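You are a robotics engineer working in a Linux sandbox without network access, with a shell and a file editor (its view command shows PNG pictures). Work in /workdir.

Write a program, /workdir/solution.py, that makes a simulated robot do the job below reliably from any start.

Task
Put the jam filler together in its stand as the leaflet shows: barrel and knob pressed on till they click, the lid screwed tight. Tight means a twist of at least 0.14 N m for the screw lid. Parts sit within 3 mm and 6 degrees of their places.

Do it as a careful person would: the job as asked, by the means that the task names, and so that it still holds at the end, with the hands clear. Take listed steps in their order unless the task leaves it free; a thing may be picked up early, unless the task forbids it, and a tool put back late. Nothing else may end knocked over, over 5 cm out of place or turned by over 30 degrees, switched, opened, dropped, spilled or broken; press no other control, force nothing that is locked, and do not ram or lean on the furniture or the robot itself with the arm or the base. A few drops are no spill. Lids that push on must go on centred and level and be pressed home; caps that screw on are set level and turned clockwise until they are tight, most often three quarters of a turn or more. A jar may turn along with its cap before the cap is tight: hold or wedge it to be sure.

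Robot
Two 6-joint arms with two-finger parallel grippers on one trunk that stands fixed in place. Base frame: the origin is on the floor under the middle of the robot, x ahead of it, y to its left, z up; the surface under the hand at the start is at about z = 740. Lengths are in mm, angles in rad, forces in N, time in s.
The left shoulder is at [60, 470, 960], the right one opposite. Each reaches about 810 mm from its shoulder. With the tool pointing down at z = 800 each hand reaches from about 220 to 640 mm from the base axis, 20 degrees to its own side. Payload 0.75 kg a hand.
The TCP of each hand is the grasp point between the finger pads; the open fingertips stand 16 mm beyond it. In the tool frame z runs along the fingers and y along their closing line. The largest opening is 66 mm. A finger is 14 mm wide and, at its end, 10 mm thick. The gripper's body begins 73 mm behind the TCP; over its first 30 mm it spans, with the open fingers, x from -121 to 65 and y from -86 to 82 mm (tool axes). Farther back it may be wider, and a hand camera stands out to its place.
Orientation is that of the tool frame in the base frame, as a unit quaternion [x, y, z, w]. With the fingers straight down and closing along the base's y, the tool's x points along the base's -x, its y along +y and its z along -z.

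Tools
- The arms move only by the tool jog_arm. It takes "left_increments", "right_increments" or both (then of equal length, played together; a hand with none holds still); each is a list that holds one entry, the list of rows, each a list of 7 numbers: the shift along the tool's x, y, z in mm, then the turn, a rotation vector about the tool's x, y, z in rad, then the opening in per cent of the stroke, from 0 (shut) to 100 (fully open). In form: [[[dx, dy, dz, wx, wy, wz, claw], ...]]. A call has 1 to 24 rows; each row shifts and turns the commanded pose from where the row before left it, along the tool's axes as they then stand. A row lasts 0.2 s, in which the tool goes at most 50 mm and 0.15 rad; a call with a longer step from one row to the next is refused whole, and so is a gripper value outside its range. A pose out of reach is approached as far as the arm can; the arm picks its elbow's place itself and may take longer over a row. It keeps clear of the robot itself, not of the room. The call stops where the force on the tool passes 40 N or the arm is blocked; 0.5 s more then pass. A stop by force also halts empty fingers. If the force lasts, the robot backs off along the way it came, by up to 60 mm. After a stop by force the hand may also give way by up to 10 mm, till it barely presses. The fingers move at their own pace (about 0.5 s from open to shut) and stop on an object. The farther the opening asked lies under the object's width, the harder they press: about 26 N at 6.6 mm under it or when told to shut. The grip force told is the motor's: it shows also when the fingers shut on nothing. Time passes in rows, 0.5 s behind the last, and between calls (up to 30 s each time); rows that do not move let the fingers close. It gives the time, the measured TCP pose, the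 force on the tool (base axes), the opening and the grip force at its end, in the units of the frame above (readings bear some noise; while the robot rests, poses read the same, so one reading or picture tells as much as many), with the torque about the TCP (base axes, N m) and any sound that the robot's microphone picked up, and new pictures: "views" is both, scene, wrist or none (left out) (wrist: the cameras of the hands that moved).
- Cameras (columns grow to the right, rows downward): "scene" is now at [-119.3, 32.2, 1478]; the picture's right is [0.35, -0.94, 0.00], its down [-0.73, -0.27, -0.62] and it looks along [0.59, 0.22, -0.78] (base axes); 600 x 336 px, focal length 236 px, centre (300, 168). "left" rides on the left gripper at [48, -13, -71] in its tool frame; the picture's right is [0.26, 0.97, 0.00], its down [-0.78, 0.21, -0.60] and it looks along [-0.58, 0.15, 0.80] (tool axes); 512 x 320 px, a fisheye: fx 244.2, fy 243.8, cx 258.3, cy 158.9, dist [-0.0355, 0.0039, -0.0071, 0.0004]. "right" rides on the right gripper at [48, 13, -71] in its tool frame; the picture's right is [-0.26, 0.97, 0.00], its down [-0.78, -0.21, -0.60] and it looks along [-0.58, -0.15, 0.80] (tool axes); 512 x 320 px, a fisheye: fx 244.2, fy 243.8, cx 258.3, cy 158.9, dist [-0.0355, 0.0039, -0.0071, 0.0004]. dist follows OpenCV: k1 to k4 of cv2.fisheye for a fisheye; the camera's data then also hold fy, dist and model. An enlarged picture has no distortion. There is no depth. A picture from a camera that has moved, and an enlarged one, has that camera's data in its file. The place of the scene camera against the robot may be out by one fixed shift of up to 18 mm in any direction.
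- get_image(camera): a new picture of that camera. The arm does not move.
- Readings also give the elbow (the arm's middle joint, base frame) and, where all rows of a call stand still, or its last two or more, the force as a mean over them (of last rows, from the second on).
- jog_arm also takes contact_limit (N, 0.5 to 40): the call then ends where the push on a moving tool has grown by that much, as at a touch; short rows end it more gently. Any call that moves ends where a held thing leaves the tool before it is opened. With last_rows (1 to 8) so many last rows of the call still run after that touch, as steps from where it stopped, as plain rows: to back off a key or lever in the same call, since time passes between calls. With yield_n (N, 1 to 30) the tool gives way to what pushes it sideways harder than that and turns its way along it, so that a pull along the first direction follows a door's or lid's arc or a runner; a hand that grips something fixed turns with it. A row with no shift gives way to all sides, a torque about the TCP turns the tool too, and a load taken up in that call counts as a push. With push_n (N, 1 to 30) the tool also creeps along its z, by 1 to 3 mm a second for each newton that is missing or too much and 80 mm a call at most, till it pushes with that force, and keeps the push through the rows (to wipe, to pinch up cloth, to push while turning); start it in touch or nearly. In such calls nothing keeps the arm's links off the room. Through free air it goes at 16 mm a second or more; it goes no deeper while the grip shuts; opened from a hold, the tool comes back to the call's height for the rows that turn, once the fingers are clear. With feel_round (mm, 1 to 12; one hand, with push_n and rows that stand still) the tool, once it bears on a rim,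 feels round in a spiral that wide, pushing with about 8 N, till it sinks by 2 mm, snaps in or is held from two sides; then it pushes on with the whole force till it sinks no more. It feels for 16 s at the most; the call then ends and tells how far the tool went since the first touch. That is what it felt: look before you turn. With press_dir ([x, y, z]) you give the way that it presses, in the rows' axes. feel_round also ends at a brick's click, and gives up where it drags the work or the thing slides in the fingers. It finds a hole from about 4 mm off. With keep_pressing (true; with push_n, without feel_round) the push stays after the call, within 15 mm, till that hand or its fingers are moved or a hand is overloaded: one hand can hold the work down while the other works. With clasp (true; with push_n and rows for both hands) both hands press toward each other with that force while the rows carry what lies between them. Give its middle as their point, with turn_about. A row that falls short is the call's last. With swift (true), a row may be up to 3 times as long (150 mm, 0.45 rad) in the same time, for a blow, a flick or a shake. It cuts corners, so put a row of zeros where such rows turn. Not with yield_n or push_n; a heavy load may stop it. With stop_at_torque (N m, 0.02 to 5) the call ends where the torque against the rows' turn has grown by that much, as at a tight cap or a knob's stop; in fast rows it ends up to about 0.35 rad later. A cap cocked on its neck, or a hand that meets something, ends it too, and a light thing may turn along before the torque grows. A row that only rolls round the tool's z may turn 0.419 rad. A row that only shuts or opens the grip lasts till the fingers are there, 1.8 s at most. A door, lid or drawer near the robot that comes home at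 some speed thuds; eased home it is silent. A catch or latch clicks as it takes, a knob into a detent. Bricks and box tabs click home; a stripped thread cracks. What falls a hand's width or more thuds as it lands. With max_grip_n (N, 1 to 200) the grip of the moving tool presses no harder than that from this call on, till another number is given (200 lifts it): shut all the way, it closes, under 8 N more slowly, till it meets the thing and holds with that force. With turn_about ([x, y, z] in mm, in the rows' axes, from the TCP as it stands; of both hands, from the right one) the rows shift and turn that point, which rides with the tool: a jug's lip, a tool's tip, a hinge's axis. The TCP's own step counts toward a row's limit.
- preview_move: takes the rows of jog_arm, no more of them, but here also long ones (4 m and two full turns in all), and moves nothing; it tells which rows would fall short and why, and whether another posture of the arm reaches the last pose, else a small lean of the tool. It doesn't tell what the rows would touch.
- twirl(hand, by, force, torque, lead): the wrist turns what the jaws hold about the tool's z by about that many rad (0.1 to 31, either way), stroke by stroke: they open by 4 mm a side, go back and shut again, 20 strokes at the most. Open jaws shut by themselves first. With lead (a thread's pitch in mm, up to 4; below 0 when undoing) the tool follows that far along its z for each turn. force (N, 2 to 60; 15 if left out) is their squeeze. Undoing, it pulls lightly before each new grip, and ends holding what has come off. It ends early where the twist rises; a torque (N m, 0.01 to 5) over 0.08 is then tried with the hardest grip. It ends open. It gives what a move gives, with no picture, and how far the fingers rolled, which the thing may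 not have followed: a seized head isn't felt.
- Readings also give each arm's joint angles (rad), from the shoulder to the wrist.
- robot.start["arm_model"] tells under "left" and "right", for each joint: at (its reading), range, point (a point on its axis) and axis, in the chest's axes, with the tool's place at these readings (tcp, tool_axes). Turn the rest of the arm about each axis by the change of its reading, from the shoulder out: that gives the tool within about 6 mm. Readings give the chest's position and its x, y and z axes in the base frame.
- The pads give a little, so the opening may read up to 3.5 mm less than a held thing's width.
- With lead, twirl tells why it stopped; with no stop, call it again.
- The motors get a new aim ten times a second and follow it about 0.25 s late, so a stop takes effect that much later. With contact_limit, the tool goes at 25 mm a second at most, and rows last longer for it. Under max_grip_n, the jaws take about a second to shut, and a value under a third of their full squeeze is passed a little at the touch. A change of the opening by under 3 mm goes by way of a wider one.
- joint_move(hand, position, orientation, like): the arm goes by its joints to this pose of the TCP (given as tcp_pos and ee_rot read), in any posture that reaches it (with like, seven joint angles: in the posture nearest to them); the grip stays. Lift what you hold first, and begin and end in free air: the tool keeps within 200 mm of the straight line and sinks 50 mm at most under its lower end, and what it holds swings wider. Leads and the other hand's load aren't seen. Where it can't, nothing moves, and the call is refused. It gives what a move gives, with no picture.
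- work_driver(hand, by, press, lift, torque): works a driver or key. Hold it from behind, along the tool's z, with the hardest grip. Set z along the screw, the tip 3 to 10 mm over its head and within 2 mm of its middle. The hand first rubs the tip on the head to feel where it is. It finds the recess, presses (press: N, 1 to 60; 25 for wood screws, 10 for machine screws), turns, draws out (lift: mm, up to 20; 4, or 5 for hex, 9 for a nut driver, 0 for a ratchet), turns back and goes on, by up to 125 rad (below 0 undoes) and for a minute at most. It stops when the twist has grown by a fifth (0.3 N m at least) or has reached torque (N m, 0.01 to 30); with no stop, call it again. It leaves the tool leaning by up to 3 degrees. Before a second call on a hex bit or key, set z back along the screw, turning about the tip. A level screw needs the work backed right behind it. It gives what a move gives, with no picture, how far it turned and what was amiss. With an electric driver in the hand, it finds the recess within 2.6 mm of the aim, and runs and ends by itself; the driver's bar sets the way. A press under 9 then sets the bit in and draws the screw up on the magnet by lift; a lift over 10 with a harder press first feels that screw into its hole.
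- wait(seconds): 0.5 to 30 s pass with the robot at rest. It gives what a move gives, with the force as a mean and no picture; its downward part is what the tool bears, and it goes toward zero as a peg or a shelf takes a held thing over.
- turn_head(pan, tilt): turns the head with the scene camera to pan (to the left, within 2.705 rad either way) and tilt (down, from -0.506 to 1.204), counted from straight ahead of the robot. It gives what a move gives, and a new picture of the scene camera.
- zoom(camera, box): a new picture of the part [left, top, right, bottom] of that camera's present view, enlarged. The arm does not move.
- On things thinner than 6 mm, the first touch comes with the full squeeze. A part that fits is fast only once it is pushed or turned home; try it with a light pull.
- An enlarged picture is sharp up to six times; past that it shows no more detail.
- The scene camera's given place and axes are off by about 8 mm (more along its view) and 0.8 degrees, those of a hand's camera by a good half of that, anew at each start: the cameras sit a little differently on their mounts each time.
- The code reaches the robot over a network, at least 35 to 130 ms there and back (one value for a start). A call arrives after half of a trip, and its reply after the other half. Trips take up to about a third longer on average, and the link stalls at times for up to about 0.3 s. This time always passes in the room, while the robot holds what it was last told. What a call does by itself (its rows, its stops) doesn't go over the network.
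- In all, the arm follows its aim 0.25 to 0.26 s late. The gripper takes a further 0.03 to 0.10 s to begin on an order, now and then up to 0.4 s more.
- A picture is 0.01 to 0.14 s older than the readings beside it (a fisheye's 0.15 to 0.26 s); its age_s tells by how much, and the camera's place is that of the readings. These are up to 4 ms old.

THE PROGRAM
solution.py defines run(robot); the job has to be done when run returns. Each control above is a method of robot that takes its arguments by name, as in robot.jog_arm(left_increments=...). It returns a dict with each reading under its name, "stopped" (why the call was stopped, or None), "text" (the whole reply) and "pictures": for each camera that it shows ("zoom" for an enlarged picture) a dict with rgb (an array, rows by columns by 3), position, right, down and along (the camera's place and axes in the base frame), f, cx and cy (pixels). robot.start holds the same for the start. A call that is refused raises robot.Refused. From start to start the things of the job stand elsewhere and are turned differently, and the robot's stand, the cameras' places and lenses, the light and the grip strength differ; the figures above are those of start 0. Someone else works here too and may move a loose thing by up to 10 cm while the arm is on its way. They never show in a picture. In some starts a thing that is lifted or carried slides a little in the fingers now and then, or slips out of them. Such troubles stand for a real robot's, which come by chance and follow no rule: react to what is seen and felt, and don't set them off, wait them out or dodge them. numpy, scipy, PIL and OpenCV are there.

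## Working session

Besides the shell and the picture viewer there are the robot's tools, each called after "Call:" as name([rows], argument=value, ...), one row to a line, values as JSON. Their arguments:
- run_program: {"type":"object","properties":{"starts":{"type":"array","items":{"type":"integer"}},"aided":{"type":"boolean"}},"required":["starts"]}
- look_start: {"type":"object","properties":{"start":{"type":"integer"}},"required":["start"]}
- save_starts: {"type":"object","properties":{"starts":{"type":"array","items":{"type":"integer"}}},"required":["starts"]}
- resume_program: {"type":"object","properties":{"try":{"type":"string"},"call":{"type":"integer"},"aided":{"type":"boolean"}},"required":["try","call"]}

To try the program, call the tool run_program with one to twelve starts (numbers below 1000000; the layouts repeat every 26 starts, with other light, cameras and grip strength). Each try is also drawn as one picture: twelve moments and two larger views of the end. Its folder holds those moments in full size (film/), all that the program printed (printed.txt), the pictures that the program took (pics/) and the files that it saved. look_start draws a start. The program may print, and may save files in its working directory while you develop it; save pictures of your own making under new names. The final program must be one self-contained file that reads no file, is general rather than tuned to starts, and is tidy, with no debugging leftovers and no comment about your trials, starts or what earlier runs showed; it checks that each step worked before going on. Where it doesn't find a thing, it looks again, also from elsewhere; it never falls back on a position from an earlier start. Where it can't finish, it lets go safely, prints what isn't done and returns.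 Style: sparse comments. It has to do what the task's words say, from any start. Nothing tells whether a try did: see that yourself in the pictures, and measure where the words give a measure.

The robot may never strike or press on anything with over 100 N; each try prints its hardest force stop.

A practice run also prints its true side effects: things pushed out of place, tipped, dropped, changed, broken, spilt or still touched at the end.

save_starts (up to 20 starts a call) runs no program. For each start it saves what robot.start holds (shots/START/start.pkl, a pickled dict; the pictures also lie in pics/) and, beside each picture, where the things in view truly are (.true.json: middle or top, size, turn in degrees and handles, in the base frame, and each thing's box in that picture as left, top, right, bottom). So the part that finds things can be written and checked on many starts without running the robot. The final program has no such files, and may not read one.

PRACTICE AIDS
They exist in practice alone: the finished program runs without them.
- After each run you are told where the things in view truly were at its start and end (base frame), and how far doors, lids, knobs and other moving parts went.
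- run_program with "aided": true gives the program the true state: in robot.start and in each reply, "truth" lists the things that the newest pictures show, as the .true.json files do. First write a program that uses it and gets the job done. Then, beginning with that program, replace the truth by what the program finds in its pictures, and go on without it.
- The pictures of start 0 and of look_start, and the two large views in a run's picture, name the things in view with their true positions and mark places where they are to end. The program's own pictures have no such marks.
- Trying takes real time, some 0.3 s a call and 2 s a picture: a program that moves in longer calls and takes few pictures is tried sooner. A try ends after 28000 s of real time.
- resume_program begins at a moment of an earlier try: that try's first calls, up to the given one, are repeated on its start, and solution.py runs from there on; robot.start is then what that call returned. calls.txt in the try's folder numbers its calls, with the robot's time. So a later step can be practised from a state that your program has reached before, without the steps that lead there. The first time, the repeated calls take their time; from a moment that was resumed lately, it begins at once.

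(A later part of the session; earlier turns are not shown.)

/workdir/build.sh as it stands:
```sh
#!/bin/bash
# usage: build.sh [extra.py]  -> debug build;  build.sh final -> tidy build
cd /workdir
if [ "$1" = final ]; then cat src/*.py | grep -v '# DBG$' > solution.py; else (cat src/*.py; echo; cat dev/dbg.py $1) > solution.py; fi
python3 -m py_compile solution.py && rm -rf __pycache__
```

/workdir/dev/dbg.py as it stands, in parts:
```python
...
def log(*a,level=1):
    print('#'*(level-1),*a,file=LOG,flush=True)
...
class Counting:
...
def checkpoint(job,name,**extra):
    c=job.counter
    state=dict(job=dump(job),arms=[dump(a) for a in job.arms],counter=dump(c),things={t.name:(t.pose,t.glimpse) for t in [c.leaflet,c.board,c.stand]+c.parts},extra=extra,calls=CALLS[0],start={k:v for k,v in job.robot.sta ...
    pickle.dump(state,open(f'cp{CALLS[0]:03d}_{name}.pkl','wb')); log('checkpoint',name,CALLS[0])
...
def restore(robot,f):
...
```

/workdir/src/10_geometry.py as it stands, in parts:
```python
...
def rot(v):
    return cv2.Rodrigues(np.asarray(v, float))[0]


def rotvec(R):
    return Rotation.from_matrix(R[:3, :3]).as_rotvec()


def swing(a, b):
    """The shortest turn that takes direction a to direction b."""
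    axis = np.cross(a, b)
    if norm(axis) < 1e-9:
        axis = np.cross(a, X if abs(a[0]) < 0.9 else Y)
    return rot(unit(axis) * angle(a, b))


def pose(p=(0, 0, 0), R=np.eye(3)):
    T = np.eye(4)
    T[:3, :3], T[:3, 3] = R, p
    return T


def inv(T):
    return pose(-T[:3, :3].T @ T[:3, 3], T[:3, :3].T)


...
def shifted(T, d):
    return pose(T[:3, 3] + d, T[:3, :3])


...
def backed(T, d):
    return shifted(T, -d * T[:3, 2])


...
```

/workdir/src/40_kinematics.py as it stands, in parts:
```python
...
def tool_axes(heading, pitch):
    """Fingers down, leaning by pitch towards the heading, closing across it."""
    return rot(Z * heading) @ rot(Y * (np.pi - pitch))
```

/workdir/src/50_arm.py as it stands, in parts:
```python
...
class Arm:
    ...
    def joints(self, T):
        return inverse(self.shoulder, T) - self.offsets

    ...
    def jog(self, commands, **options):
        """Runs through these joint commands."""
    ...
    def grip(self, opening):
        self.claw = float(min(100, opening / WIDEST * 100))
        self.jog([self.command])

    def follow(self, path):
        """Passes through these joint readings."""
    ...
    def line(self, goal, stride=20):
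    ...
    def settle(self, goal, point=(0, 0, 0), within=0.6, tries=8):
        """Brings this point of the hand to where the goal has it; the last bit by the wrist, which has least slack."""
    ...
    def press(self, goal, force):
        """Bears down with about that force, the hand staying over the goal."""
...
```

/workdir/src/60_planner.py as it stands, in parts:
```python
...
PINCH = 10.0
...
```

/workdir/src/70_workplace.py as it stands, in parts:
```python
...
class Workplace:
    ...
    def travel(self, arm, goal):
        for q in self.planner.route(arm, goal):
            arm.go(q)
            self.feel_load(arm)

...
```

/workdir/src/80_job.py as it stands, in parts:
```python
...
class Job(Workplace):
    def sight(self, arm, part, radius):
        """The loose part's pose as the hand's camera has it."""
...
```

```bash
cd /workdir; grep -v '^#' runs/017_start10/log.txt | grep -v "lower [1-9][0-9]" | cut -c1-260 | head -150
```

```text
 survey board 0.69 [430.7 148.2 744.2]
 survey stand 0.77 [ 500.5 -202.1  736.9]
 survey knob 0.88 (array([561.9, 185.7, 751.6]), 0)
 survey collar 0.81 (array([469.7, 348.5, 746.1]), 1)
 survey piston 0.84 (array([488.2, -24.4, 796.9]), 1)
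 survey lid 0.84 (array([467.3, 181. , 760.3]), 1)
 survey nozzle 0.69 (array([307.3, 195.7, 781. ]), 1)
 survey barrel 0.68 (array([304. ,  87.8, 780.5]), 1)
 gauge right 0.6147368798614633 [ 5.4 -3.6  0.9]
 calibrate right 0.75 [ 8.3  4.5 -0.1] [ 2.7  2.8 -5.3]
 adjust [ 0.4  0.1  0.2 -3.2 -1.3 -3.2 -0.  -0.  -0.   0.   0.  -0. ] [6.4 0.5 5.4] [-0.  -0.3  0.1] cost 1.8
 calibrate right 0.81 [-5.3  1.  -1.2] [ 0.   0.2 -0.3]
 adjust [ 0.2  0.2  0.  -2.9 -1.3 -3.8  0.  -0.  -0.   0.   0.   0. ] [6.  0.5 5. ] [-0.  -0.3  0.1] cost 3.2
 calibrate right 0.67 [ 2.8 -3.8 -0.4] [ 0.2 -0.4  0.4]
 adjust [ 0.1  0.6 -0.4 -2.9 -1.3 -4.1  0.   0.  -0.   0.   0.  -0. ] [7.  0.5 5.9] [-0.  -0.4  0.1] cost 5.6
 gauge left 0.773661625512097 [ 7.7 -2.7  0. ]
 calibrate left 0.81 [-6.4  4.3 -4.2] [0.9 0.6 1.9]
 adjust [ 0.1  0.5 -0.3 -2.9 -1.3 -4.1  0.2 -0.1 -0.1 -0.7 -0.8  1.5] [ 7.7 -0.5  3.7] [-0.2 -0.3  0.2] cost 6.1
 calibrate left 0.71 [-0.9 -0.3  5.3] [-0.6 -0.8 -0.1]
 adjust [ 0.1  0.5 -0.3 -2.9 -1.3 -4.1  0.8  0.1 -0.  -1.2 -1.1  2.9] [ 7.2 -0.   4.1] [-0.1 -0.3  0.2] cost 7.9
 calibrate left 0.76 [-5.5 -1.8 -1.8] [ 0.4  0.4 -0.2]
 adjust [ 0.   0.5 -0.3 -2.9 -1.3 -4.1  1.   0.3 -0.3 -1.6 -1.2  3.6] [ 8.3 -1.   2.9] [-0.2 -0.3  0.2] cost 9.3
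 checkpoint calibrated 36
 plan nozzle: right grip 0 lean 40 cost 2.5+3.7+0.0 None
 sight nozzle 0.70 [ 5.8 -0.1  1.6] tilt 0.4 hover 1.6
 sight nozzle 0.75 [ 0.2 -1.  -0.3] tilt 0.4 hover 1.4
 gripped 51.1 [-1.1 -0.9 -1.4]
 load 0.75 [-0.5 -0.5 -1.6] [ 0.  -0.1  0.4]
 assembly 0.70 [-0.6 -4.3 -0.2] tilt 0.0
 load 0.70 [-0.2 -0.1 -0.2] [0.1 0.1 0.3]
 assembly 0.75 [-0.7  0.5  0.4] tilt 0.0
 miss [-0.4 -0.1 -1.6]
   lower 9.4 10.8 [-0.1 -0.2] [1.1 1.2 0.5] 
   lower 7.4 6.6 [-0.3 -0.1] [1.5 1.  0.5] 
   lower 5.4 5.2 [-0.4 -0.3] [-3.8 -4.6  0.1] 
   lower 3.4 3.8 [0.5 0.3] [-4.8 -5.1  0.9] 
   lower 1.4 1.7 [0.7 0.2] [-1.   0.9  1.4] 
   lower -0.6 1.6 [0.7 0.2] [-0.9 -0.9  5.9] 
   lower -2.6 1.6 [0.8 0.2] [-1.9 -1.8  6.3] 
   lower -4.6 1.4 [1.  0.2] [-4.3 -1.5 13.6] 
 checkpoint nozzle_lowered 80
 checkpoint nozzle 82
 plan barrel: right grip 0 lean 20 cost 0.2+0.2+0.0 None
 sight barrel 0.74 [ 5.7  2.4 -0.2] tilt 0.5 hover -0.0
 sight barrel 0.76 [-0.1 -0.4  0.1] tilt 0.5 hover 0.0
 gripped 44.5 [ 3.4 -0.8 -1. ]
 load 0.80 [ 0.5 -0.7 -0. ] [ 0.1 -0.3  0.2]
 assembly 0.75 [ 2.6  3.3 -0.2] tilt 0.7
 load 0.77 [0.  0.3 0. ] [-0.1  0.   0.2]
 assembly 0.73 [ 0.1 -0.1 -0.5] tilt 0.6
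 miss [0.  0.3 1.8]
   lower 9.8 9.0 [0.1 0.7] [-0.4  1.1  1.9] 
   lower 7.8 8.5 [0.1 0.5] [0.8 0.6 2.2] 
   lower 5.8 6.9 [-0.3  0.2] [0.4 1.  4.1] 
   lower 3.8 6.2 [-0.3  0.2] [0.3 0.4 8.2] 
 checkpoint barrel_lowered 117
   press 5 5.2 [-0.6 -0.3] [1.7 1.8 7.8] 
 3.142]
chest position: [0.0, -0.1, 960.1]
chest axes: [[1.0, 0.0, 0.0001], [0.0, 1.0, -0.0001], [-0.0001, 0.0001, 1.0]]
head pan, tilt: [0.051, 0.878] ['stopped', 'text', 'time', 'chest position', 'chest axes', 'head pan, tilt', 'pictures']
   press 10 3.9 [-0.9 -0.2] [ 6.7  3.  13.8] 
 .142]
chest position: [-0.1, -0.1, 960.1]
chest axes: [[1.0, 0.0, 0.0001], [0.0, 1.0, -0.0001], [-0.0001, 0.0001, 1.0]]
head pan, tilt: [0.051, 0.878] ['stopped', 'text', 'time', 'chest position', 'chest axes', 'head pan, tilt', 'pictures']
   press 15 0.5 [-1.4 -0.6] [ 7.9  4.3 16.9] 
  position: [-0.1, 0.0, 960.1]
chest axes: [[1.0, 0.0, 0.0001], [0.0, 1.0, -0.0002], [-0.0001, 0.0002, 1.0]]
head pan, tilt: [0.051, 0.878]
heard: snap ['stopped', 'text', 'time', 'chest position', 'chest axes', 'head pan, tilt', 'heard', 'pictures']
   press 20 0.3 [-1.1 -0.7] [ 5.3  3.7 31.3] 
 3.142]
chest position: [-0.4, 0.0, 960.1]
chest axes: [[1.0, 0.0, 0.0004], [0.0, 1.0, -0.0003], [-0.0004, 0.0003, 1.0]]
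head pan, tilt: [0.051, 0.878] ['stopped', 'text', 'time', 'chest position', 'chest axes', 'head pan, tilt', 'pictures']
   press 25 0.2 [-1.  -0.8] [ 7.5  4.6 36.8] 
 3.142]
chest position: [-0.4, 0.1, 960.1]
chest axes: [[1.0, 0.0, 0.0005], [0.0, 1.0, -0.0003], [-0.0005, 0.0003, 1.0]]
head pan, tilt: [0.051, 0.878] ['stopped', 'text', 'time', 'chest position', 'chest axes', 'head pan, tilt', 'pictures']
   press 0 0.8 [-0.5  0.3] [-5.2 -4.2  0.5] 
 checkpoint barrel 125
 plan piston: right grip 0 lean 20 cost 0.3+1.6+0.0 None
 sight piston 0.81 [ 4.4 -0.6 -0.8] tilt 0.4 hover -0.6
 sight piston 0.80 [-0.6 -0.4 -0.3] tilt 0.4 hover -0.9
 gripped 8.4 [ 2.9  0.5 -0.2]
 load 0.79 [ 0.2 -0.8  1.3] [ 0.3 -1.8  0. ]
 assembly 0.71 [0.5 0.4 0.3] tilt 0.8
 load 0.85 [-0.2  0.2 -0.2] [ 0.  -0.1  0.1]
 assembly 0.63 [ 0.2 -0.2 -1.1] tilt 0.7
 miss [ 1.5 -0.5  1.9]
 load 0.85 [-0.1 -0.3  0.3] [ 0.1 -0.   0. ]
 assembly 0.67 [ 0.4  0.1 -0.2] tilt 0.8
 miss [-0.5  0.2 -1.1]
   lower 9.9 10.3 [ 0.3 -0.2] [ 1.4 -0.2  2. ] 
   lower 7.9 7.3 [ 0.4 -0.6] [0.5 1.5 2.3] 
   lower 5.9 6.3 [ 0.  -0.1] [1.5 0.9 1.4] 
   lower 3.9 3.7 [-0.1 -0.1] [0.1 0.3 0.9] 
   lower 1.9 1.9 [-0.1 -0.1] [1.1 1.2 1.3] 
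   lower -0.1 0.2 [-0.4  0. ] [0.  0.4 1.7] 
   lower -2.1 -0.5 [0.1 0.2] [-1.8 -1.   5.3] 
   lower -4.1 -0.6 [0.7 0.4] [-1.7 -1.3 15.4] 
 checkpoint piston_lowered 184
 checkpoint piston 186
 plan lid: left grip 0 lean 0 cost 0.3+0.0+5.2 (array([314.,  60., 740.]), array([0., 0., 1.]))
 sight lid 0.91 [-3.8  4.3 -2.5] tilt 0.2 hover -2.4
 sight lid 0.86 [-0.   0.2  0.2] tilt 0.3 hover -2.2
 gripped 52.8 [ 0.2 -0.2 -0.5]
 load 0.70 [-1.   0.5 -0.4] [-0.2 -0.3  0.4]
   lower 8.2 7.5 [-0.7 -0.3] [-0.3 -1.   1.2] 
   lower 6.2 6.9 [0. 0.] [ 1.1 -1.9  0.8] 
   lower 4.2 4.0 [0.2 0.5] [-1.5  0.7  1.4] 
   lower 2.2 2.4 [-0.2  0.1] [-0.2  1.5  1.7] 
   lower 0.2 0.3 [ 0.4 -1.1] [0.1 2.  0.9] 
   lower -1.8 -0.9 [-0.3 -0.6] [-0.8  0.2  0.7] 
   lower -3.8 -1.9 [-0.5 -0.5] [-2.5  4.4  4.5] 
   lower -5.8 -2.0 [-0.2 -0.9] [-2.9  4.5  9.1] 
 checkpoint lid 213
 plan lid: right grip 0 lean 20 cost 0.3+2.0+0.0 None
 sight lid 0.85 [4.8 3.8 2.3] tilt 0.7 hover -0.0
 sight lid 0.79 [ 0.  -0.5 -0.1] tilt 0.8 hover -0.2
 gripped 52.4 [ 2.3 -0.4  0.7]
 load 0.70 [ 1.4 -0.7  0.8] [ 0.  -0.2 -0.1]
 assembly 0.66 [1.1 1.3 0. ] tilt 0.3
 load 0.71 [0.3 0.  0.1] [ 0.2 -0.1 -0.1]
 assembly 0.40 [1.5 0.2 1.4] tilt 1.1
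 Traceback (most recent call last):
  File "solution.py", line 1465, in run
    for part in job.counter.parts[:4]: job.bring(part)
                                       ~~~~~~~~~^^^^^^
  File "solution.py", line 1399, in bring
    self.fit_in(arm, end)
    ~~~~~~~~~~~^^^^^^^^^^
  File "solution.py", line 1368, in fit_in
    T = self.see_assembly(arm, view, T, 5)
  File "solution.py", line 1331, in see_assembly
    raise Trouble("the stand is not where it was")
<run_path>.Trouble: the stand is not where it was
```

View /workdir/runs/017_start10/film.png

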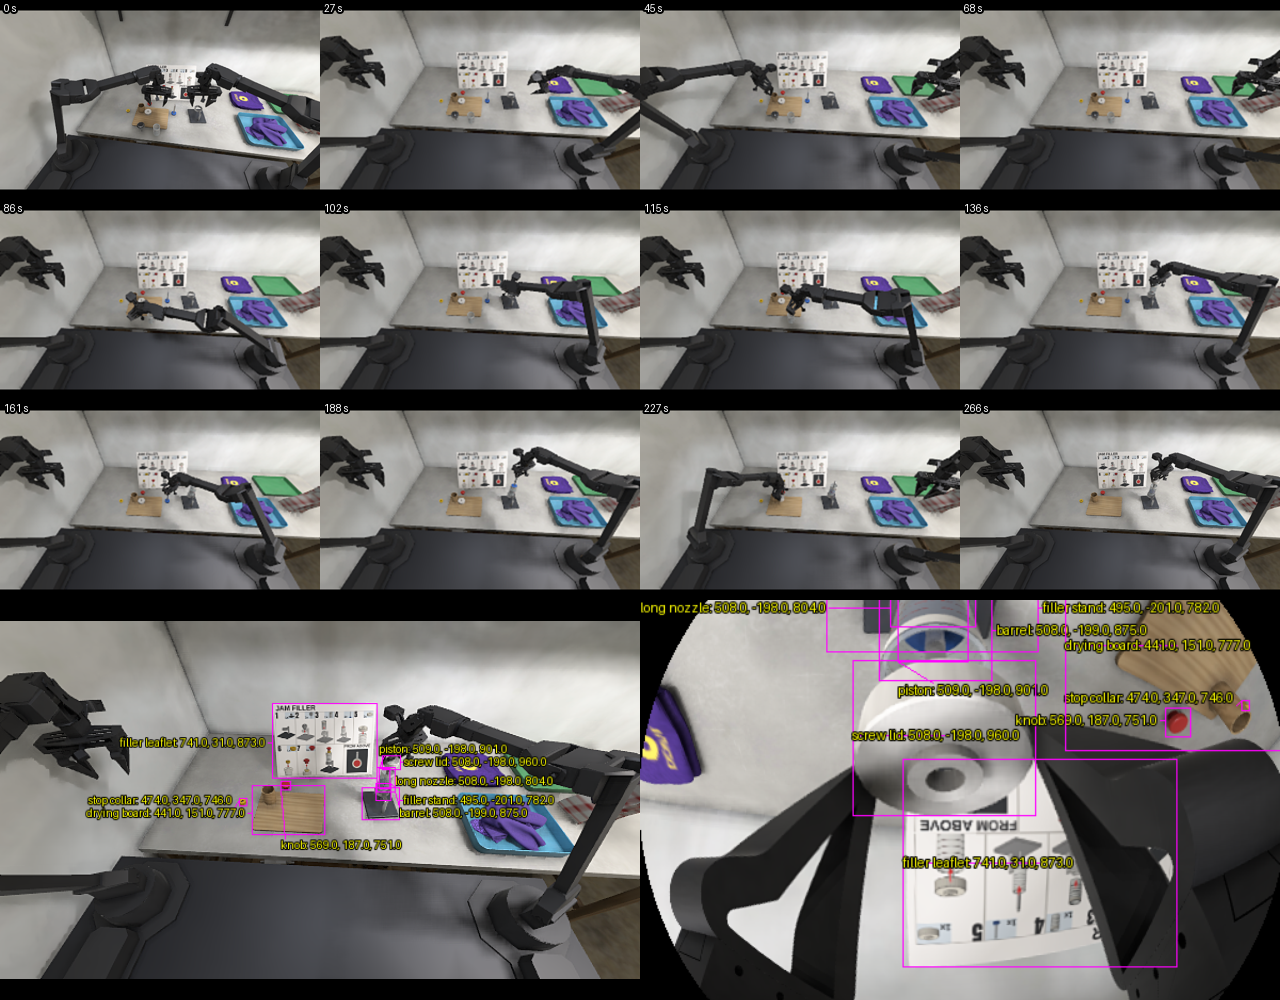

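```bash
cd /workdir && for s in 10 23; do ls -l --time-style=full-iso runs/017_start$s/*.pkl | awk '{print $7,$9}' | sed 's/\.[0-9]* .*\// /' | sort | awk 'NR%5==1{printf "%s  ", $0}'; echo; done; grep -v '^#' runs/017_start23/log.txt | grep -v "lower [1-9][0-9]\|chest\|head pan\|142\]\|survey\|calibrate \|lower [3-9]" | cut -c1-150 | tail -n +7 | tail -42
cat > dev/show.py <<'EOF'
import sys,glob,numpy as np
from PIL import Image
# show.py run_start size cols n n n
d=glob.glob('/workdir/runs/'+sys.argv[1])[0]; size=int(sys.argv[2]); nc=int(sys.argv[3])
ims=[Image.open(f'{d}/s{int(n):03d}.jpg') for n in sys.argv[4:]]
ims=[i.resize((size,int(size*i.height/i.width)),Image.LANCZOS) for i in ims]
h=max(i.height for i in ims); W=Image.new('RGB',(size*nc,h*((len(ims)+nc-1)//nc)))
for k,i in enumerate(ims): W.paste(i,(size*(k%nc),h*(k//nc)))
W.save('/tmp/a.png')
EOF
ls runs/017_start10/s*.jpg | tail -1; python3 dev/show.py 017_start10 340 4 2 6 3 7 13 15 19 21 25 27 38 40
```

```text
11:02:06 s001.pkl  11:03:07 s006.pkl  11:04:05 s010.pkl  11:05:01 s015.pkl  11:06:09 s018.pkl  11:07:15 cp125_barrel.pkl  11:08:08 s026.pkl  11:09:14 cp186_piston.pkl  11:10:26 s033.pkl  11:11:05 s038.pkl  
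11:02:06 s001.pkl  11:03:12 s006.pkl  11:03:57 s010.pkl  11:04:49 s015.pkl  11:06:12 s018.pkl  11:07:18 s022.pkl  11:08:28 s025.pkl  11:09:23 s029.pkl  11:10:50 cp221_piston_lowered.pkl  11:11:46 cp255_lid.pkl  11:12:45 s041.pkl  11:13:45 cp300_lid.pkl  
 checkpoint piston 167
 plan piston: right grip 0 lean 10 cost 0.0+1.5+0.0 None
 sight piston 0.69 [ 0.9  7.7 -0.5] tilt 0.2 hover -3.3
 sight piston 0.67 [-0.5 -0.4 -0.4] tilt 0.7 hover -3.8
 gripped 8.7 [-0.1 -0.6  0. ]
 load 0.82 [-0.5  0.   0.4] [ 0.4 -1.3 -0.1]
 assembly 0.68 [ 0.9 -1.5 -0.8] tilt 0.8
 load 0.79 [0.2 0.3 0.1] [-0.2  0.3  0.1]
 assembly 0.56 [-1.   1.  -0.1] tilt 0.4
 miss [ 0.6 -0.1  0.6]
   lower 2.6 2.8 [-0.5  0.1] [2.3 1.6 1.4] 
   lower 0.6 0.4 [-0.3  0.1] [1.1 1.3 2.5] 
   lower -1.4 -0.7 [-0.4 -0. ] [0.2 0.6 0.9] 
   lower -3.4 -1.3 [0.2 0. ] [-1.6 -1.4  9.6] 
 checkpoint piston_lowered 221
 checkpoint piston 223
 plan lid: left grip 0 lean 0 cost 0.0+0.1+5.1 (array([338.,  24., 740.]), array([0., 0., 1.]))
 sight lid 0.90 [ 2.9  0.2 -0.6] tilt 0.2 hover -0.6
 sight lid 0.82 [-0.2  0.1  0.1] tilt 0.3 hover -0.5
 gripped 52.9 [-1.4  0.  -0.1]
 load 0.75 [-0.3  0.   0.5] [-0.  -0.   0.3]
   lower 1.8 2.3 [0.9 0.3] [-1.1  1.6  1.4] 
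   lower -0.2 -0.4 [-0.3  0. ] [0.  2.1 1.2] 
   lower -2.2 -2.6 [-0.2 -0.1] [-2.5  2.   2.2] 
   lower -4.2 -2.6 [-0.1 -0.1] [-3.4  3.2  7.1] 
   lower -6.2 -2.9 [ 0.9 -0.4] [-4.1  3.5  7.3] 
   lower -8.2 -3.1 [ 1.1 -0.6] [-4.6  6.6 11. ] 
 checkpoint lid 255
 plan lid: right grip 0 lean 20 cost 0.6+2.0+0.0 None
 sight lid 0.78 [1.7 6.8 0.8] tilt 0.2 hover -2.4
 sight lid 0.68 [-0.4 -0.4 -0.1] tilt 0.4 hover -2.6
 gripped 53.0 [ 1.7 -0.3 -1.2]
 load 0.77 [ 0.2  0.  -0.4] [ 0.4 -0.2 -0.2]
 assembly 0.63 [ 0.8 -1.1  0.2] tilt 0.7
 load 0.78 [ 0.  -0.2  0. ] [-0.  0. -0.]
 assembly 0.63 [-0.9  0.4 -1.1] tilt 1.3
 miss [0.9 1.2 0.2]
 load 0.77 [ 0. -0. -0.] [-0.   0.1 -0. ]
 assembly 0.63 [-0.  0. -0.] tilt 1.3
 miss [-0.3  0.4  0.1]
 checkpoint lid_lowered 298
 checkpoint lid 300
runs/017_start10/s038.jpgTraceback (most recent call last):
  File "/workdir/dev/show.py", line 5, in <module>
    ims=[Image.open(f'{d}/s{int(n):03d}.jpg') for n in sys.argv[4:]]
         ~~~~~~~~~~^^^^^^^^^^^^^^^^^^^^^^^^^^
    fp = builtins.open(filename, "rb")
FileNotFoundError: [Errno 2] No such file or directory: '/workdir/runs/017_start10/s040.jpg'
```

```bash
cd /workdir && python3 dev/show.py 017_start10 340 4 2 6 3 7 13 15 19 21 25 27 36 38; tail -22 runs/017_start23/log.txt
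```

```text
 load 0.77 [ 0. -0. -0.] [-0.   0.1 -0. ]
#    [s43]
 assembly 0.63 [-0.  0. -0.] tilt 1.3
#    [s44]
 miss [-0.3  0.4  0.1]
   lower 47.1 46.8 [-0.3 -0.5] [3.4 3.4 0.4] 
   lower 44.1 44.7 [-1.3 -0.4] [0.7 0.7 1.5] 
   lower 41.1 40.7 [-1.3  0. ] [-1.3  0.4  0.9] 
   lower 38.1 38.7 [-0.6 -1.6] [0.  0.7 1.4] 
   lower 35.1 35.4 [ 0.1 -0.4] [ 1.9 -0.1  2.4] 
   lower 32.1 31.8 [-0.6 -0.5] [1.  0.  2.3] 
   lower 29.1 28.9 [-0.5 -0.6] [0.4 0.1 2. ] 
   lower 26.1 25.8 [-0.8  0.1] [0.1 0.4 1.3] 
   lower 23.1 22.5 [-1.2 -0.2] [0.3 0.4 1.9] 
   lower 20.1 20.8 [-1.  -0.3] [1.  0.3 2.4] 
   lower 17.1 16.5 [-0.5  0.4] [0.3 1.2 2.6] 
   lower 14.1 13.2 [-0.6 -0.5] [1.1 2.8 1.2] 
   lower 11.1 10.3 [-0.8 -0.3] [-3.1 -2.1 -0.3] 
   lower 8.1 10.1 [0.5 0.6] [-1.4 -0.3  4.8] 
   lower 6.1 9.5 [1.1 1.3] [0.4 1.  7.6] 
 checkpoint lid_lowered 298
 checkpoint lid 300
```

View /tmp/a.png

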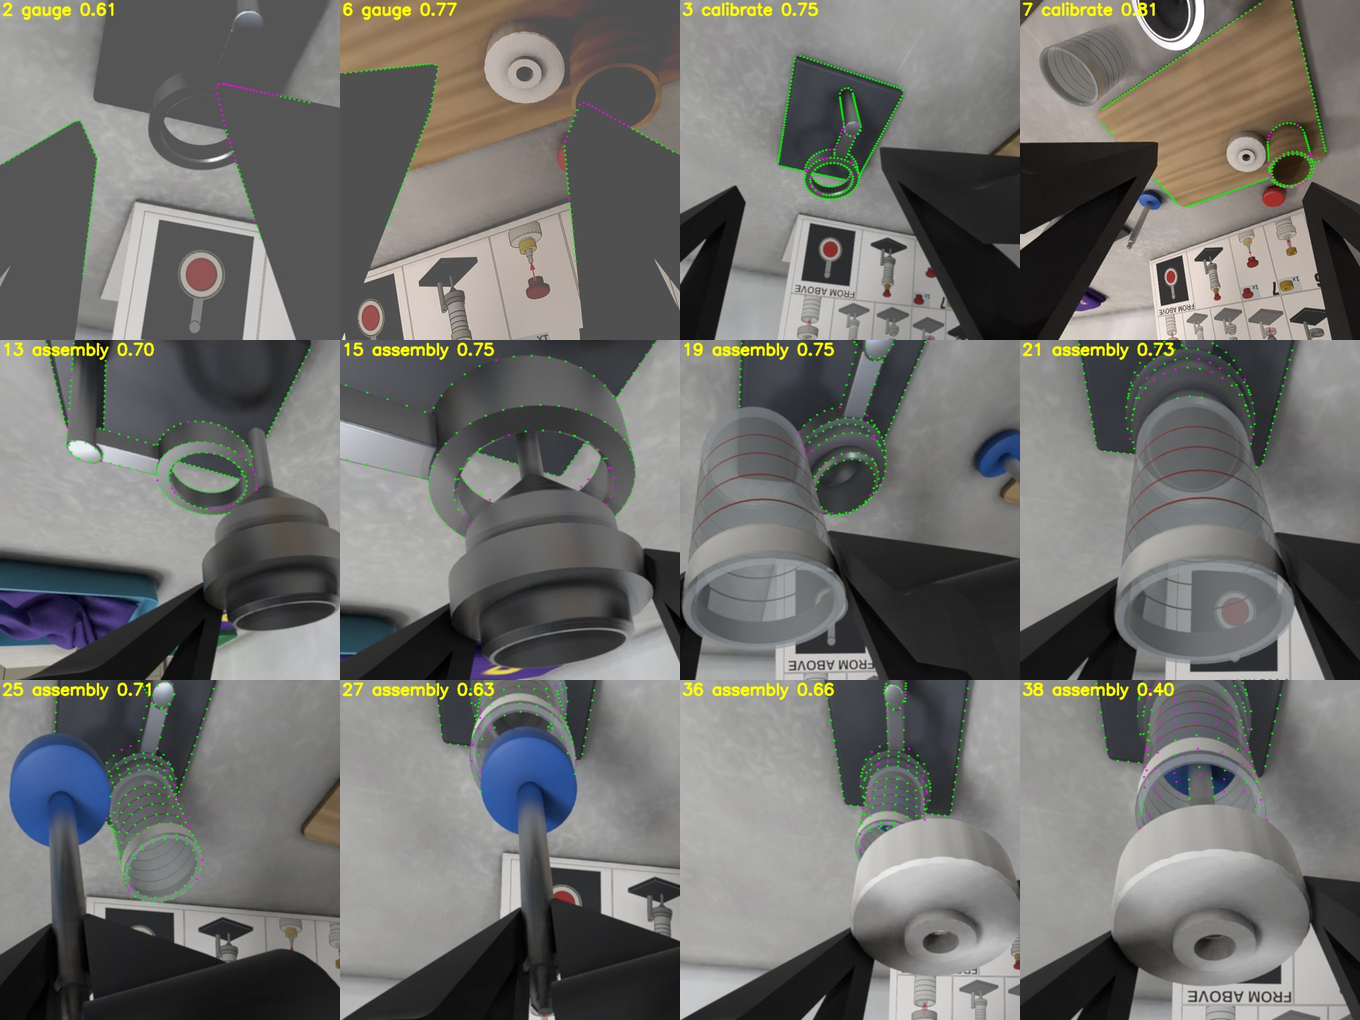

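```bash
cd /workdir && cat > /tmp/x.py <<'EOF'
def truth(robot):
    t={t['name']:t for t in robot.get_image(camera='scene')['truth']}
    return ' '.join(f"{k[-6:]}{t[k]['centre']}y{t[k]['yaw']:.0f}t{t[k]['tilt']:.0f}" for k in ('filler stand','long nozzle','barrel','screw lid') if k in t)
def run(robot):
    job,ex=restore(Counting(robot),'017_start23/cp300*')
    try:
        arm=job.arms[0]; c=job.counter; lid=c.lid
        lid.pose=shifted(lid.pose,Z*8)
        T=job.sight(arm,lid,8); lid.pose=T
        head=np.arctan2(*(T[:3,3]-arm.shoulder)[1::-1])
        hand=pose(T[:3,3]+Z*(7+PINCH),tool_axes(head,0)@rot(Z*-2.6))
        log('q',arm.joints(hand))
        arm.grip(66)
        job.travel(arm,backed(hand,45))
        T=job.sight(arm,lid,8); hand[:3,3]=T[:3,3]+Z*(7+PINCH)
        arm.line(backed(hand,10)); arm.settle(backed(hand,10),Z*PINCH)
        T=job.sight(arm,lid,4); hand[:3,3]=T[:3,3]+Z*(7+PINCH)
        arm.settle(hand,Z*PINCH)
        arm.grip(0); log(arm.opening,arm.force,arm.torque*100,truth(robot))
        checkpoint(job,'gripped',hand=hand)
        arm.press(hand,5)
        for i in range(13):
            arm.jog([arm.command+[0,0,0,0,0,0.4]])
            log(i,f'{arm.q[5]:.3f} {arm.command[5]-arm.q[5]:.3f}',(arm.hand-hand)[:3,3],arm.force,arm.torque*100,arm.reply.get('heard'),truth(robot) if i%2==0 else '')
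            if abs(arm.torque[2])>0.45: break
    except Exception: log(traceback.format_exc())
EOF
./build.sh /tmp/x.py
```

```text
(no output)
```

Call:
resume_program(try="017_start23", call=300, aided=true)

```text
start 23: the program ran to its end; ended at 358 s after 11 calls; force stops 0; side effects: none; picture: runs/018_start23/film.png
truly, at the start (base frame, mm): filler stand middle [375.0, -180.0, 782.0], turned -81.0 degrees; long nozzle middle [554.0, -24.0, 781.0], turned 4.0 degrees; piston middle [597.0, 175.0, 796.0], turned -141.0 degrees; stop collar middle [293.0, 330.0, 746.0], turned -174.0 degrees; barrel middle [465.0, 119.0, 789.0], turned -155.0 degrees; screw lid middle [389.0, 312.0, 760.0], turned 126.0 degrees; knob middle [476.0, 197.0, 760.0], turned -3.0 degrees; drying board middle [440.0, 200.0, 777.0], turned -90.0 degrees; filler leaflet middle [768.0, 87.0, 873.0], turned -91.0 degrees
truly, at the end (base frame, mm): filler stand middle [375.0, -180.0, 782.0], turned -81.0 degrees; long nozzle middle [364.0, -182.0, 804.0], turned 77.0 degrees; piston middle [364.0, -182.0, 902.0], turned 168.0 degrees; stop collar middle [293.0, 330.0, 746.0], turned -174.0 degrees; barrel middle [363.0, -182.0, 875.0], turned 164.0 degrees; screw lid middle [363.0, -182.0, 920.0], turned 88.0 degrees; knob middle [476.0, 197.0, 760.0], turned -3.0 degrees; drying board middle [440.0, 200.0, 777.0], turned -90.0 degrees
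```

```bash
cd /workdir; cat $(ls -d runs/* | tail -1)/log.txt | grep -v '^#'
```

```text
 sight lid 0.75 [1.4 1.4 1.2] tilt 0.3 hover 170.1
 q [ 0.8  0.3  1.6 -0.   1.2 -2.6]
 sight lid 0.77 [-5.3 -3.4 -2.7] tilt 0.6 hover 167.2
 sight lid 0.41 [-4.9 -3.1 -3.2] tilt 4.3 hover 165.1
 Traceback (most recent call last):
  File "solution.py", line 1477, in run
    T=job.sight(arm,lid,4); hand[:3,3]=T[:3,3]+Z*(7+PINCH)
  File "solution.py", line 1277, in sight
    raise Trouble(f"the {part.name} is not where it was")
<run_path>.Trouble: the lid is not where it was
```

```bash
cd /workdir && python3 dev/show.py 018_start23 420 3 1 2 3; grep -v '^#' runs/017_start23/log.txt | grep "gauge\|calibrate \|adjust" | cut -c1-150; cat runs/018_start23/log.txt | head -20
```

```text
 gauge right 0.859043632261274 [ 0.9 -3.6  3.3]
 calibrate right 0.75 [-20.7   0.7   0.7] [-0.1 -1.3 -1.5]
 adjust [-0.1  0.1 -0.2  1.2  0.9 -1.3  0.  -0.   0.   0.   0.   0. ] [-12.   -0.8  -8. ] [ 0.   0.5 -0.1] cost 1.5
 calibrate right 0.80 [-4.2  1.6 -0.4] [ 0.2  0.2 -0.1]
 adjust [-0.3  0.3 -0.3  1.3  0.8 -1.6 -0.   0.  -0.  -0.   0.  -0. ] [-11.9  -0.6  -7.9] [ 0.   0.5 -0.1] cost 2.5
 calibrate right 0.71 [-1.7 -3.7  0.4] [0.  0.8 0.1]
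 adjust [-0.3  0.5 -0.6  1.   0.9 -1.4  0.  -0.  -0.  -0.   0.  -0. ] [-11.3  -1.2  -7.4] [ 0.   0.5 -0.1] cost 4.2
 gauge left 0.7904942478046125 [ 4.  -3.  -3.9]
 calibrate left 0.69 [-0.5  4.  -9. ] [ 1.8  1.5 -2.8]
 adjust [-0.9  0.6 -0.7  1.   0.9 -1.4  0.1 -0.6  0.1 -0.4 -1.5 -1.8] [-7.9 -2.9 -7.5] [ 0.2  0.3 -0.5] cost 5.8
 calibrate left 0.73 [2.1 4.5 3.6] [ 0.2 -0.1 -0.2]
 adjust [-1.1  0.6 -0.7  1.   0.9 -1.4 -0.1 -0.2 -0.  -0.5 -2.  -1.7] [-7.  -3.6 -7.5] [ 0.2  0.3 -0.5] cost 6.8
 calibrate left 0.62 [-4.6  1.1  0.8] [ 0.5 -0.8  0.4]
 adjust [-1.2  0.6 -0.7  1.   0.9 -1.4 -0.3  0.3 -0.6 -0.5 -1.8 -2.5] [-6.3 -4.2 -8.8] [ 0.1  0.3 -0.5] cost 9.6
 sight lid 0.75 [1.4 1.4 1.2] tilt 0.3 hover 170.1
#    [s1]
 q [ 0.8  0.3  1.6 -0.   1.2 -2.6]
 sight lid 0.77 [-5.3 -3.4 -2.7] tilt 0.6 hover 167.2
#    [s2]
#   settle [-1.  0. -0.] [-0.2  0.1 -0.1]
#   settle [-0.1 -0.4  0.6] [-0.2 -0.1 -0.1]
 sight lid 0.41 [-4.9 -3.1 -3.2] tilt 4.3 hover 165.1
#    [s3]
 Traceback (most recent call last):
  File "solution.py", line 1477, in run
    T=job.sight(arm,lid,4); hand[:3,3]=T[:3,3]+Z*(7+PINCH)
  File "solution.py", line 1277, in sight
    raise Trouble(f"the {part.name} is not where it was")
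<run_path>.Trouble: the lid is not where it was
```

View /tmp/a.png

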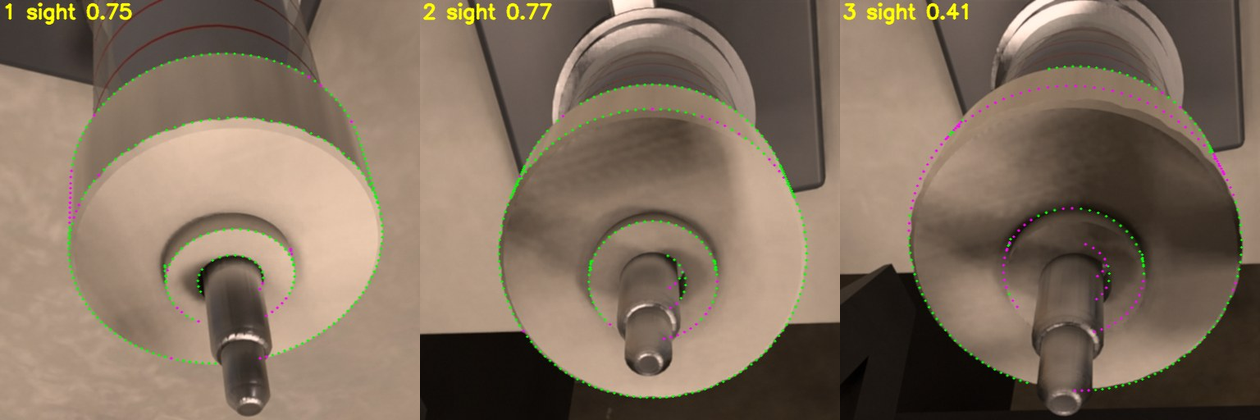

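```bash
cd /workdir && cat > /tmp/x.py <<'EOF'
def truth(robot):
    t={t['name']:t for t in robot.get_image(camera='scene')['truth']}
    return ' '.join(f"{k[-6:]}{t[k]['centre']}y{t[k]['yaw']:.0f}t{t[k]['tilt']:.0f}" for k in ('filler stand','long nozzle','barrel','screw lid') if k in t)
def run(robot):
    job,ex=restore(Counting(robot),'017_start23/cp300*')
    try:
        arm=job.arms[0]; c=job.counter; lid=c.lid
        lid.pose=shifted(lid.pose,Z*8)
        T=job.sight(arm,lid,8); lid.pose=T; P=T[:3,3].copy()
        head=np.arctan2(*(T[:3,3]-arm.shoulder)[1::-1])
        arm.grip(66)
        for roll in (0,1.3,2.6,-1.3,-2.6):
            hand=pose(P+Z*(7+PINCH),tool_axes(head,0)@rot(Z*roll))
            job.travel(arm,backed(hand,35)); arm.settle(backed(hand,35))
            T=job.sight(arm,lid,12); log('  roll',roll,(inv(arm.hand)@T)[:3,3],(arm.hand-T)[:3,3],np.degrees(rotvec(pose(R=swing(Z,T[:3,2])))))
        lid.pose=T; hand[:3,3]=T[:3,3]+Z*(7+PINCH)
        arm.line(backed(hand,10)); arm.settle(backed(hand,10),Z*PINCH)
        T=job.sight(arm,lid,6); hand[:3,3]=T[:3,3]+Z*(7+PINCH)
        arm.settle(hand,Z*PINCH)
        arm.grip(0); log(arm.opening,arm.force,arm.torque*100,truth(robot))
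        checkpoint(job,'gripped',hand=hand)
        arm.press(hand,5)
        for i in range(13):
            arm.jog([arm.command+[0,0,0,0,0,0.4]])
            log(i,f'{arm.q[5]:.3f} {arm.command[5]-arm.q[5]:.3f}',(arm.hand-hand)[:3,3],arm.force,arm.torque*100,arm.reply.get('heard'),truth(robot) if i%2==0 else '')
            if abs(arm.torque[2])>0.45: break
    except Exception: log(traceback.format_exc())
EOF
./build.sh /tmp/x.py
```

```text
(no output)
```

Call:
resume_program(try="017_start23", call=300, aided=true)

```text
start 23: the program ran to its end; ended at 397 s after 53 calls; force stops 0; side effects: fill lid is still touched; picture: runs/019_start23/film.png
truly, at the start (base frame, mm): filler stand middle [375.0, -180.0, 782.0], turned -81.0 degrees; long nozzle middle [554.0, -24.0, 781.0], turned 4.0 degrees; piston middle [597.0, 175.0, 796.0], turned -141.0 degrees; stop collar middle [293.0, 330.0, 746.0], turned -174.0 degrees; barrel middle [465.0, 119.0, 789.0], turned -155.0 degrees; screw lid middle [389.0, 312.0, 760.0], turned 126.0 degrees; knob middle [476.0, 197.0, 760.0], turned -3.0 degrees; drying board middle [440.0, 200.0, 777.0], turned -90.0 degrees; filler leaflet middle [768.0, 87.0, 873.0], turned -91.0 degrees
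truly, at the end (base frame, mm): filler stand middle [375.0, -180.0, 782.0], turned -81.0 degrees; long nozzle middle [362.0, -183.0, 804.0], turned 76.0 degrees; piston middle [362.0, -182.0, 902.0], turned 168.0 degrees; stop collar middle [293.0, 330.0, 746.0], turned -174.0 degrees; barrel middle [362.0, -182.0, 875.0], turned 164.0 degrees; screw lid middle [362.0, -182.0, 918.0], turned 151.0 degrees; knob middle [476.0, 197.0, 760.0], turned -3.0 degrees; drying board middle [440.0, 200.0, 777.0], turned -90.0 degrees
```

```bash
cd /workdir; cat $(ls -d runs/* | tail -1)/log.txt | grep -v '^#'
```

```text
 sight lid 0.75 [1.4 1.4 1.2] tilt 0.3 hover 170.1
 sight lid 0.75 [-0.4 -0.2 -3.1] tilt 0.5 hover 166.9
   roll 0 [ 0.   0.2 53.6] [ 0.3 -0.1 53.6] [0. 0. 0.]
 sight lid 0.76 [ 0.5 -3.8 -2.5] tilt 0.4 hover 167.5
   roll 1.3 [-2.7 -2.8 56.1] [-1.   3.9 56.1] [0. 0. 0.]
 sight lid 0.68 [-2.9 -5.4 -3. ] tilt 0.4 hover 167.1
   roll 2.6 [-6.  -0.7 55.1] [ 2.4  5.4 55.1] [0. 0. 0.]
 sight lid 0.74 [-4.1  0.1 -3. ] tilt 0.5 hover 167.0
   roll -1.3 [-2.5  3.4 54.1] [ 4.3 -0.5 54.1] [0. 0. 0.]
 sight lid 0.78 [-5.4 -3.3 -2.8] tilt 0.5 hover 167.1
   roll -2.6 [-6.2  2.2 55.2] [ 5.4  3.3 55.2] [0. 0. 0.]
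 sight lid 0.64 [-0.1  0.  -0.1] tilt 0.5 hover 167.1
 52.6 [1.1 1.5 4.8] [ 3. 18. -3.]  stand[375.0, -180.0, 782.0]y-81t0 nozzle[364.0, -182.0, 804.0]y77t0 barrel[364.0, -182.0, 875.0]y164t0 ew lid[363.0, -182.0, 920.0]y88t0
 checkpoint gripped 331
   press 5 -0.1 [-0.1  0.5] [1.  1.  8.9] 
 0 -2.183 0.012 [-0.7  0.3 -0.3] [0.4 1.  8.6] [ 19. -23.   4.] None  stand[375.0, -180.0, 782.0]y-81t0 nozzle[363.0, -183.0, 804.0]y75t0 barrel[363.0, -183.0, 875.0]y163t0 ew lid[363.0, -183.0, 920.0]y65t0
 1 -1.780 0.009 [-0.8  0.8 -0.4] [2.  3.8 6.6] [17. -8.  6.] None 
 2 -1.381 0.010 [-0.3  1.6 -0.7] [0.2 2.  6.2] [ 44. -42.   4.] None  stand[375.0, -180.0, 782.0]y-81t0 nozzle[362.0, -183.0, 804.0]y76t0 barrel[362.0, -184.0, 875.0]y164t0 ew lid[362.0, -184.0, 920.0]y20t0
 3 -0.983 0.012 [ 0.9  1.6 -0.5] [2.  3.2 5.7] [ 35. -49.   5.] None 
 4 -0.583 0.012 [ 1.3  0.9 -0.7] [3.8 2.8 8. ] [ 10. -34.   3.] None  stand[375.0, -180.0, 782.0]y-81t0 nozzle[362.0, -183.0, 804.0]y77t1 barrel[362.0, -184.0, 876.0]y164t1 ew lid[361.0, -185.0, 920.0]y-26t1
 5 -0.183 0.012 [ 1.7  0.4 -0.8] [4.8 2.3 8.8] [ 11. -30.   2.] None 
 6 0.218 0.011 [ 1.5 -0.2 -0.8] [4.1 1.6 8. ] [ 10. -24.   4.] None  stand[375.0, -180.0, 782.0]y-81t0 nozzle[363.0, -183.0, 805.0]y77t2 barrel[361.0, -184.0, 876.0]y164t2 ew lid[360.0, -185.0, 919.0]y-72t2
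 7 0.620 0.009 [ 1.2 -0.5 -1. ] [4.4 3.3 9.6] [11. 10.  6.] None 
 8 1.019 0.010 [ 0.9 -0.4 -1.4] [4.5 3.6 9.6] [16.  3.  4.] None  stand[375.0, -180.0, 782.0]y-81t0 nozzle[363.0, -183.0, 805.0]y77t2 barrel[360.0, -183.0, 876.0]y164t2 ew lid[359.0, -183.0, 919.0]y-118t2
 9 1.421 0.008 [ 0.9 -0.3 -1.7] [4.8 2.2 8.1] [25.  1.  2.] None 
 10 1.820 0.009 [ 1.1 -0.6 -1.8] [4.  1.6 4.8] [ 37. -25.   0.] None  stand[375.0, -180.0, 782.0]y-81t0 nozzle[362.0, -184.0, 805.0]y77t2 barrel[361.0, -182.0, 876.0]y164t2 ew lid[360.0, -181.0, 919.0]y-163t2
 11 2.218 0.011 [ 1.4 -1.1 -2.5] [3.  1.1 9. ] [ 4. -2.  2.] None 
 12 2.623 0.006 [ 1.  -1.5 -2.9] [ 1.1 -1.2  5.6] [ 19. -20.   3.] None  stand[375.0, -180.0, 782.0]y-81t0 nozzle[362.0, -183.0, 804.0]y76t0 barrel[362.0, -182.0, 875.0]y164t1 ew lid[362.0, -182.0, 918.0]y151t1
```

```bash
cd /workdir && cat > /tmp/x.py <<'EOF'
def truth(robot):
    t={t['name']:t for t in robot.get_image(camera='scene')['truth']}
    return ' '.join(f"{k[-6:]}{t[k]['centre']}y{t[k]['yaw']:.0f}t{t[k]['tilt']:.0f}" for k in ('filler stand','long nozzle','barrel','screw lid') if k in t).replace('.0','')
def run(robot):
    job,ex=restore(Counting(robot),'017_start23/cp300*')
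    try:
        arm=job.arms[0]; c=job.counter; lid=c.lid
        arm.mount=pose((3.3,0,0))@arm.mount
        lid.pose=shifted(lid.pose,Z*8)
        T=job.sight(arm,lid,8); lid.pose=T; P=T[:3,3].copy()
        head=np.arctan2(*(T[:3,3]-arm.shoulder)[1::-1])
        arm.grip(66)
        hand=pose(P+Z*(7+PINCH),tool_axes(head,0)@rot(Z*-2.6))
        job.travel(arm,backed(hand,35))
        lid.pose=T=job.sight(arm,lid,12); hand[:3,3]=T[:3,3]+Z*(7+PINCH)
        done=False
        for stroke in range(5):
            arm.settle(backed(hand,3),Z*PINCH)
            lid.pose=T=job.sight(arm,lid,6); hand[:3,3]=T[:3,3]+Z*(7+PINCH)
            arm.settle(hand,Z*PINCH,within=0.4)
            arm.grip(0); log(arm.opening,arm.force,arm.torque*100,truth(robot))
            checkpoint(job,'gripped',hand=hand)
            arm.press(hand,5)
            for i in range(13):
                arm.jog([arm.command+[0,0,0,0,0,0.4]])
                log(i,f'{arm.q[5]:.3f} {arm.command[5]-arm.q[5]:.3f}',(arm.hand-hand)[:3,3],arm.force,arm.torque*100,arm.reply.get('heard'),truth(robot) if i%4==0 else '')
                if abs(arm.torque[2])>0.11: done=True; break
            if done: break
            arm.press(hand,0)
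            arm.grip(66); arm.follow([arm.joints(backed(hand,3))])
        log(truth(robot))
        for f in (5,10,15,20):
            arm.press(arm.hand,f)
            for i in range(4):
                arm.jog([arm.command+[0,0,0,0,0,0.04]])
                log(i,f'{arm.q[5]:.3f} {arm.command[5]-arm.q[5]:.3f}',(arm.hand-hand)[:3,3],arm.force,arm.torque*100,arm.reply.get('heard'))
            log(truth(robot))
            if abs(arm.torque[2])>0.5: break
    except Exception: log(traceback.format_exc())
EOF
./build.sh /tmp/x.py
```

```text
(no output)
```

Call:
resume_program(try="017_start23", call=300, aided=true)

```text
start 23: the program ran to its end; ended at 455 s after 134 calls; force stops 0; side effects: fill barrel is still touched; fill lid is still touched; picture: runs/020_start23/film.png
truly, at the start (base frame, mm): filler stand middle [375.0, -180.0, 782.0], turned -81.0 degrees; long nozzle middle [554.0, -24.0, 781.0], turned 4.0 degrees; piston middle [597.0, 175.0, 796.0], turned -141.0 degrees; stop collar middle [293.0, 330.0, 746.0], turned -174.0 degrees; barrel middle [465.0, 119.0, 789.0], turned -155.0 degrees; screw lid middle [389.0, 312.0, 760.0], turned 126.0 degrees; knob middle [476.0, 197.0, 760.0], turned -3.0 degrees; drying board middle [440.0, 200.0, 777.0], turned -90.0 degrees; filler leaflet middle [768.0, 87.0, 873.0], turned -91.0 degrees
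truly, at the end (base frame, mm): filler stand middle [375.0, -180.0, 782.0], turned -81.0 degrees; long nozzle middle [362.0, -178.0, 815.0], turned 69.0 degrees; piston middle [378.0, -210.0, 905.0], turned 164.0 degrees; stop collar middle [293.0, 330.0, 746.0], turned -174.0 degrees; barrel middle [373.0, -201.0, 881.0], turned 161.0 degrees; screw lid middle [380.0, -215.0, 920.0], turned 114.0 degrees; knob middle [476.0, 197.0, 760.0], turned -3.0 degrees
```

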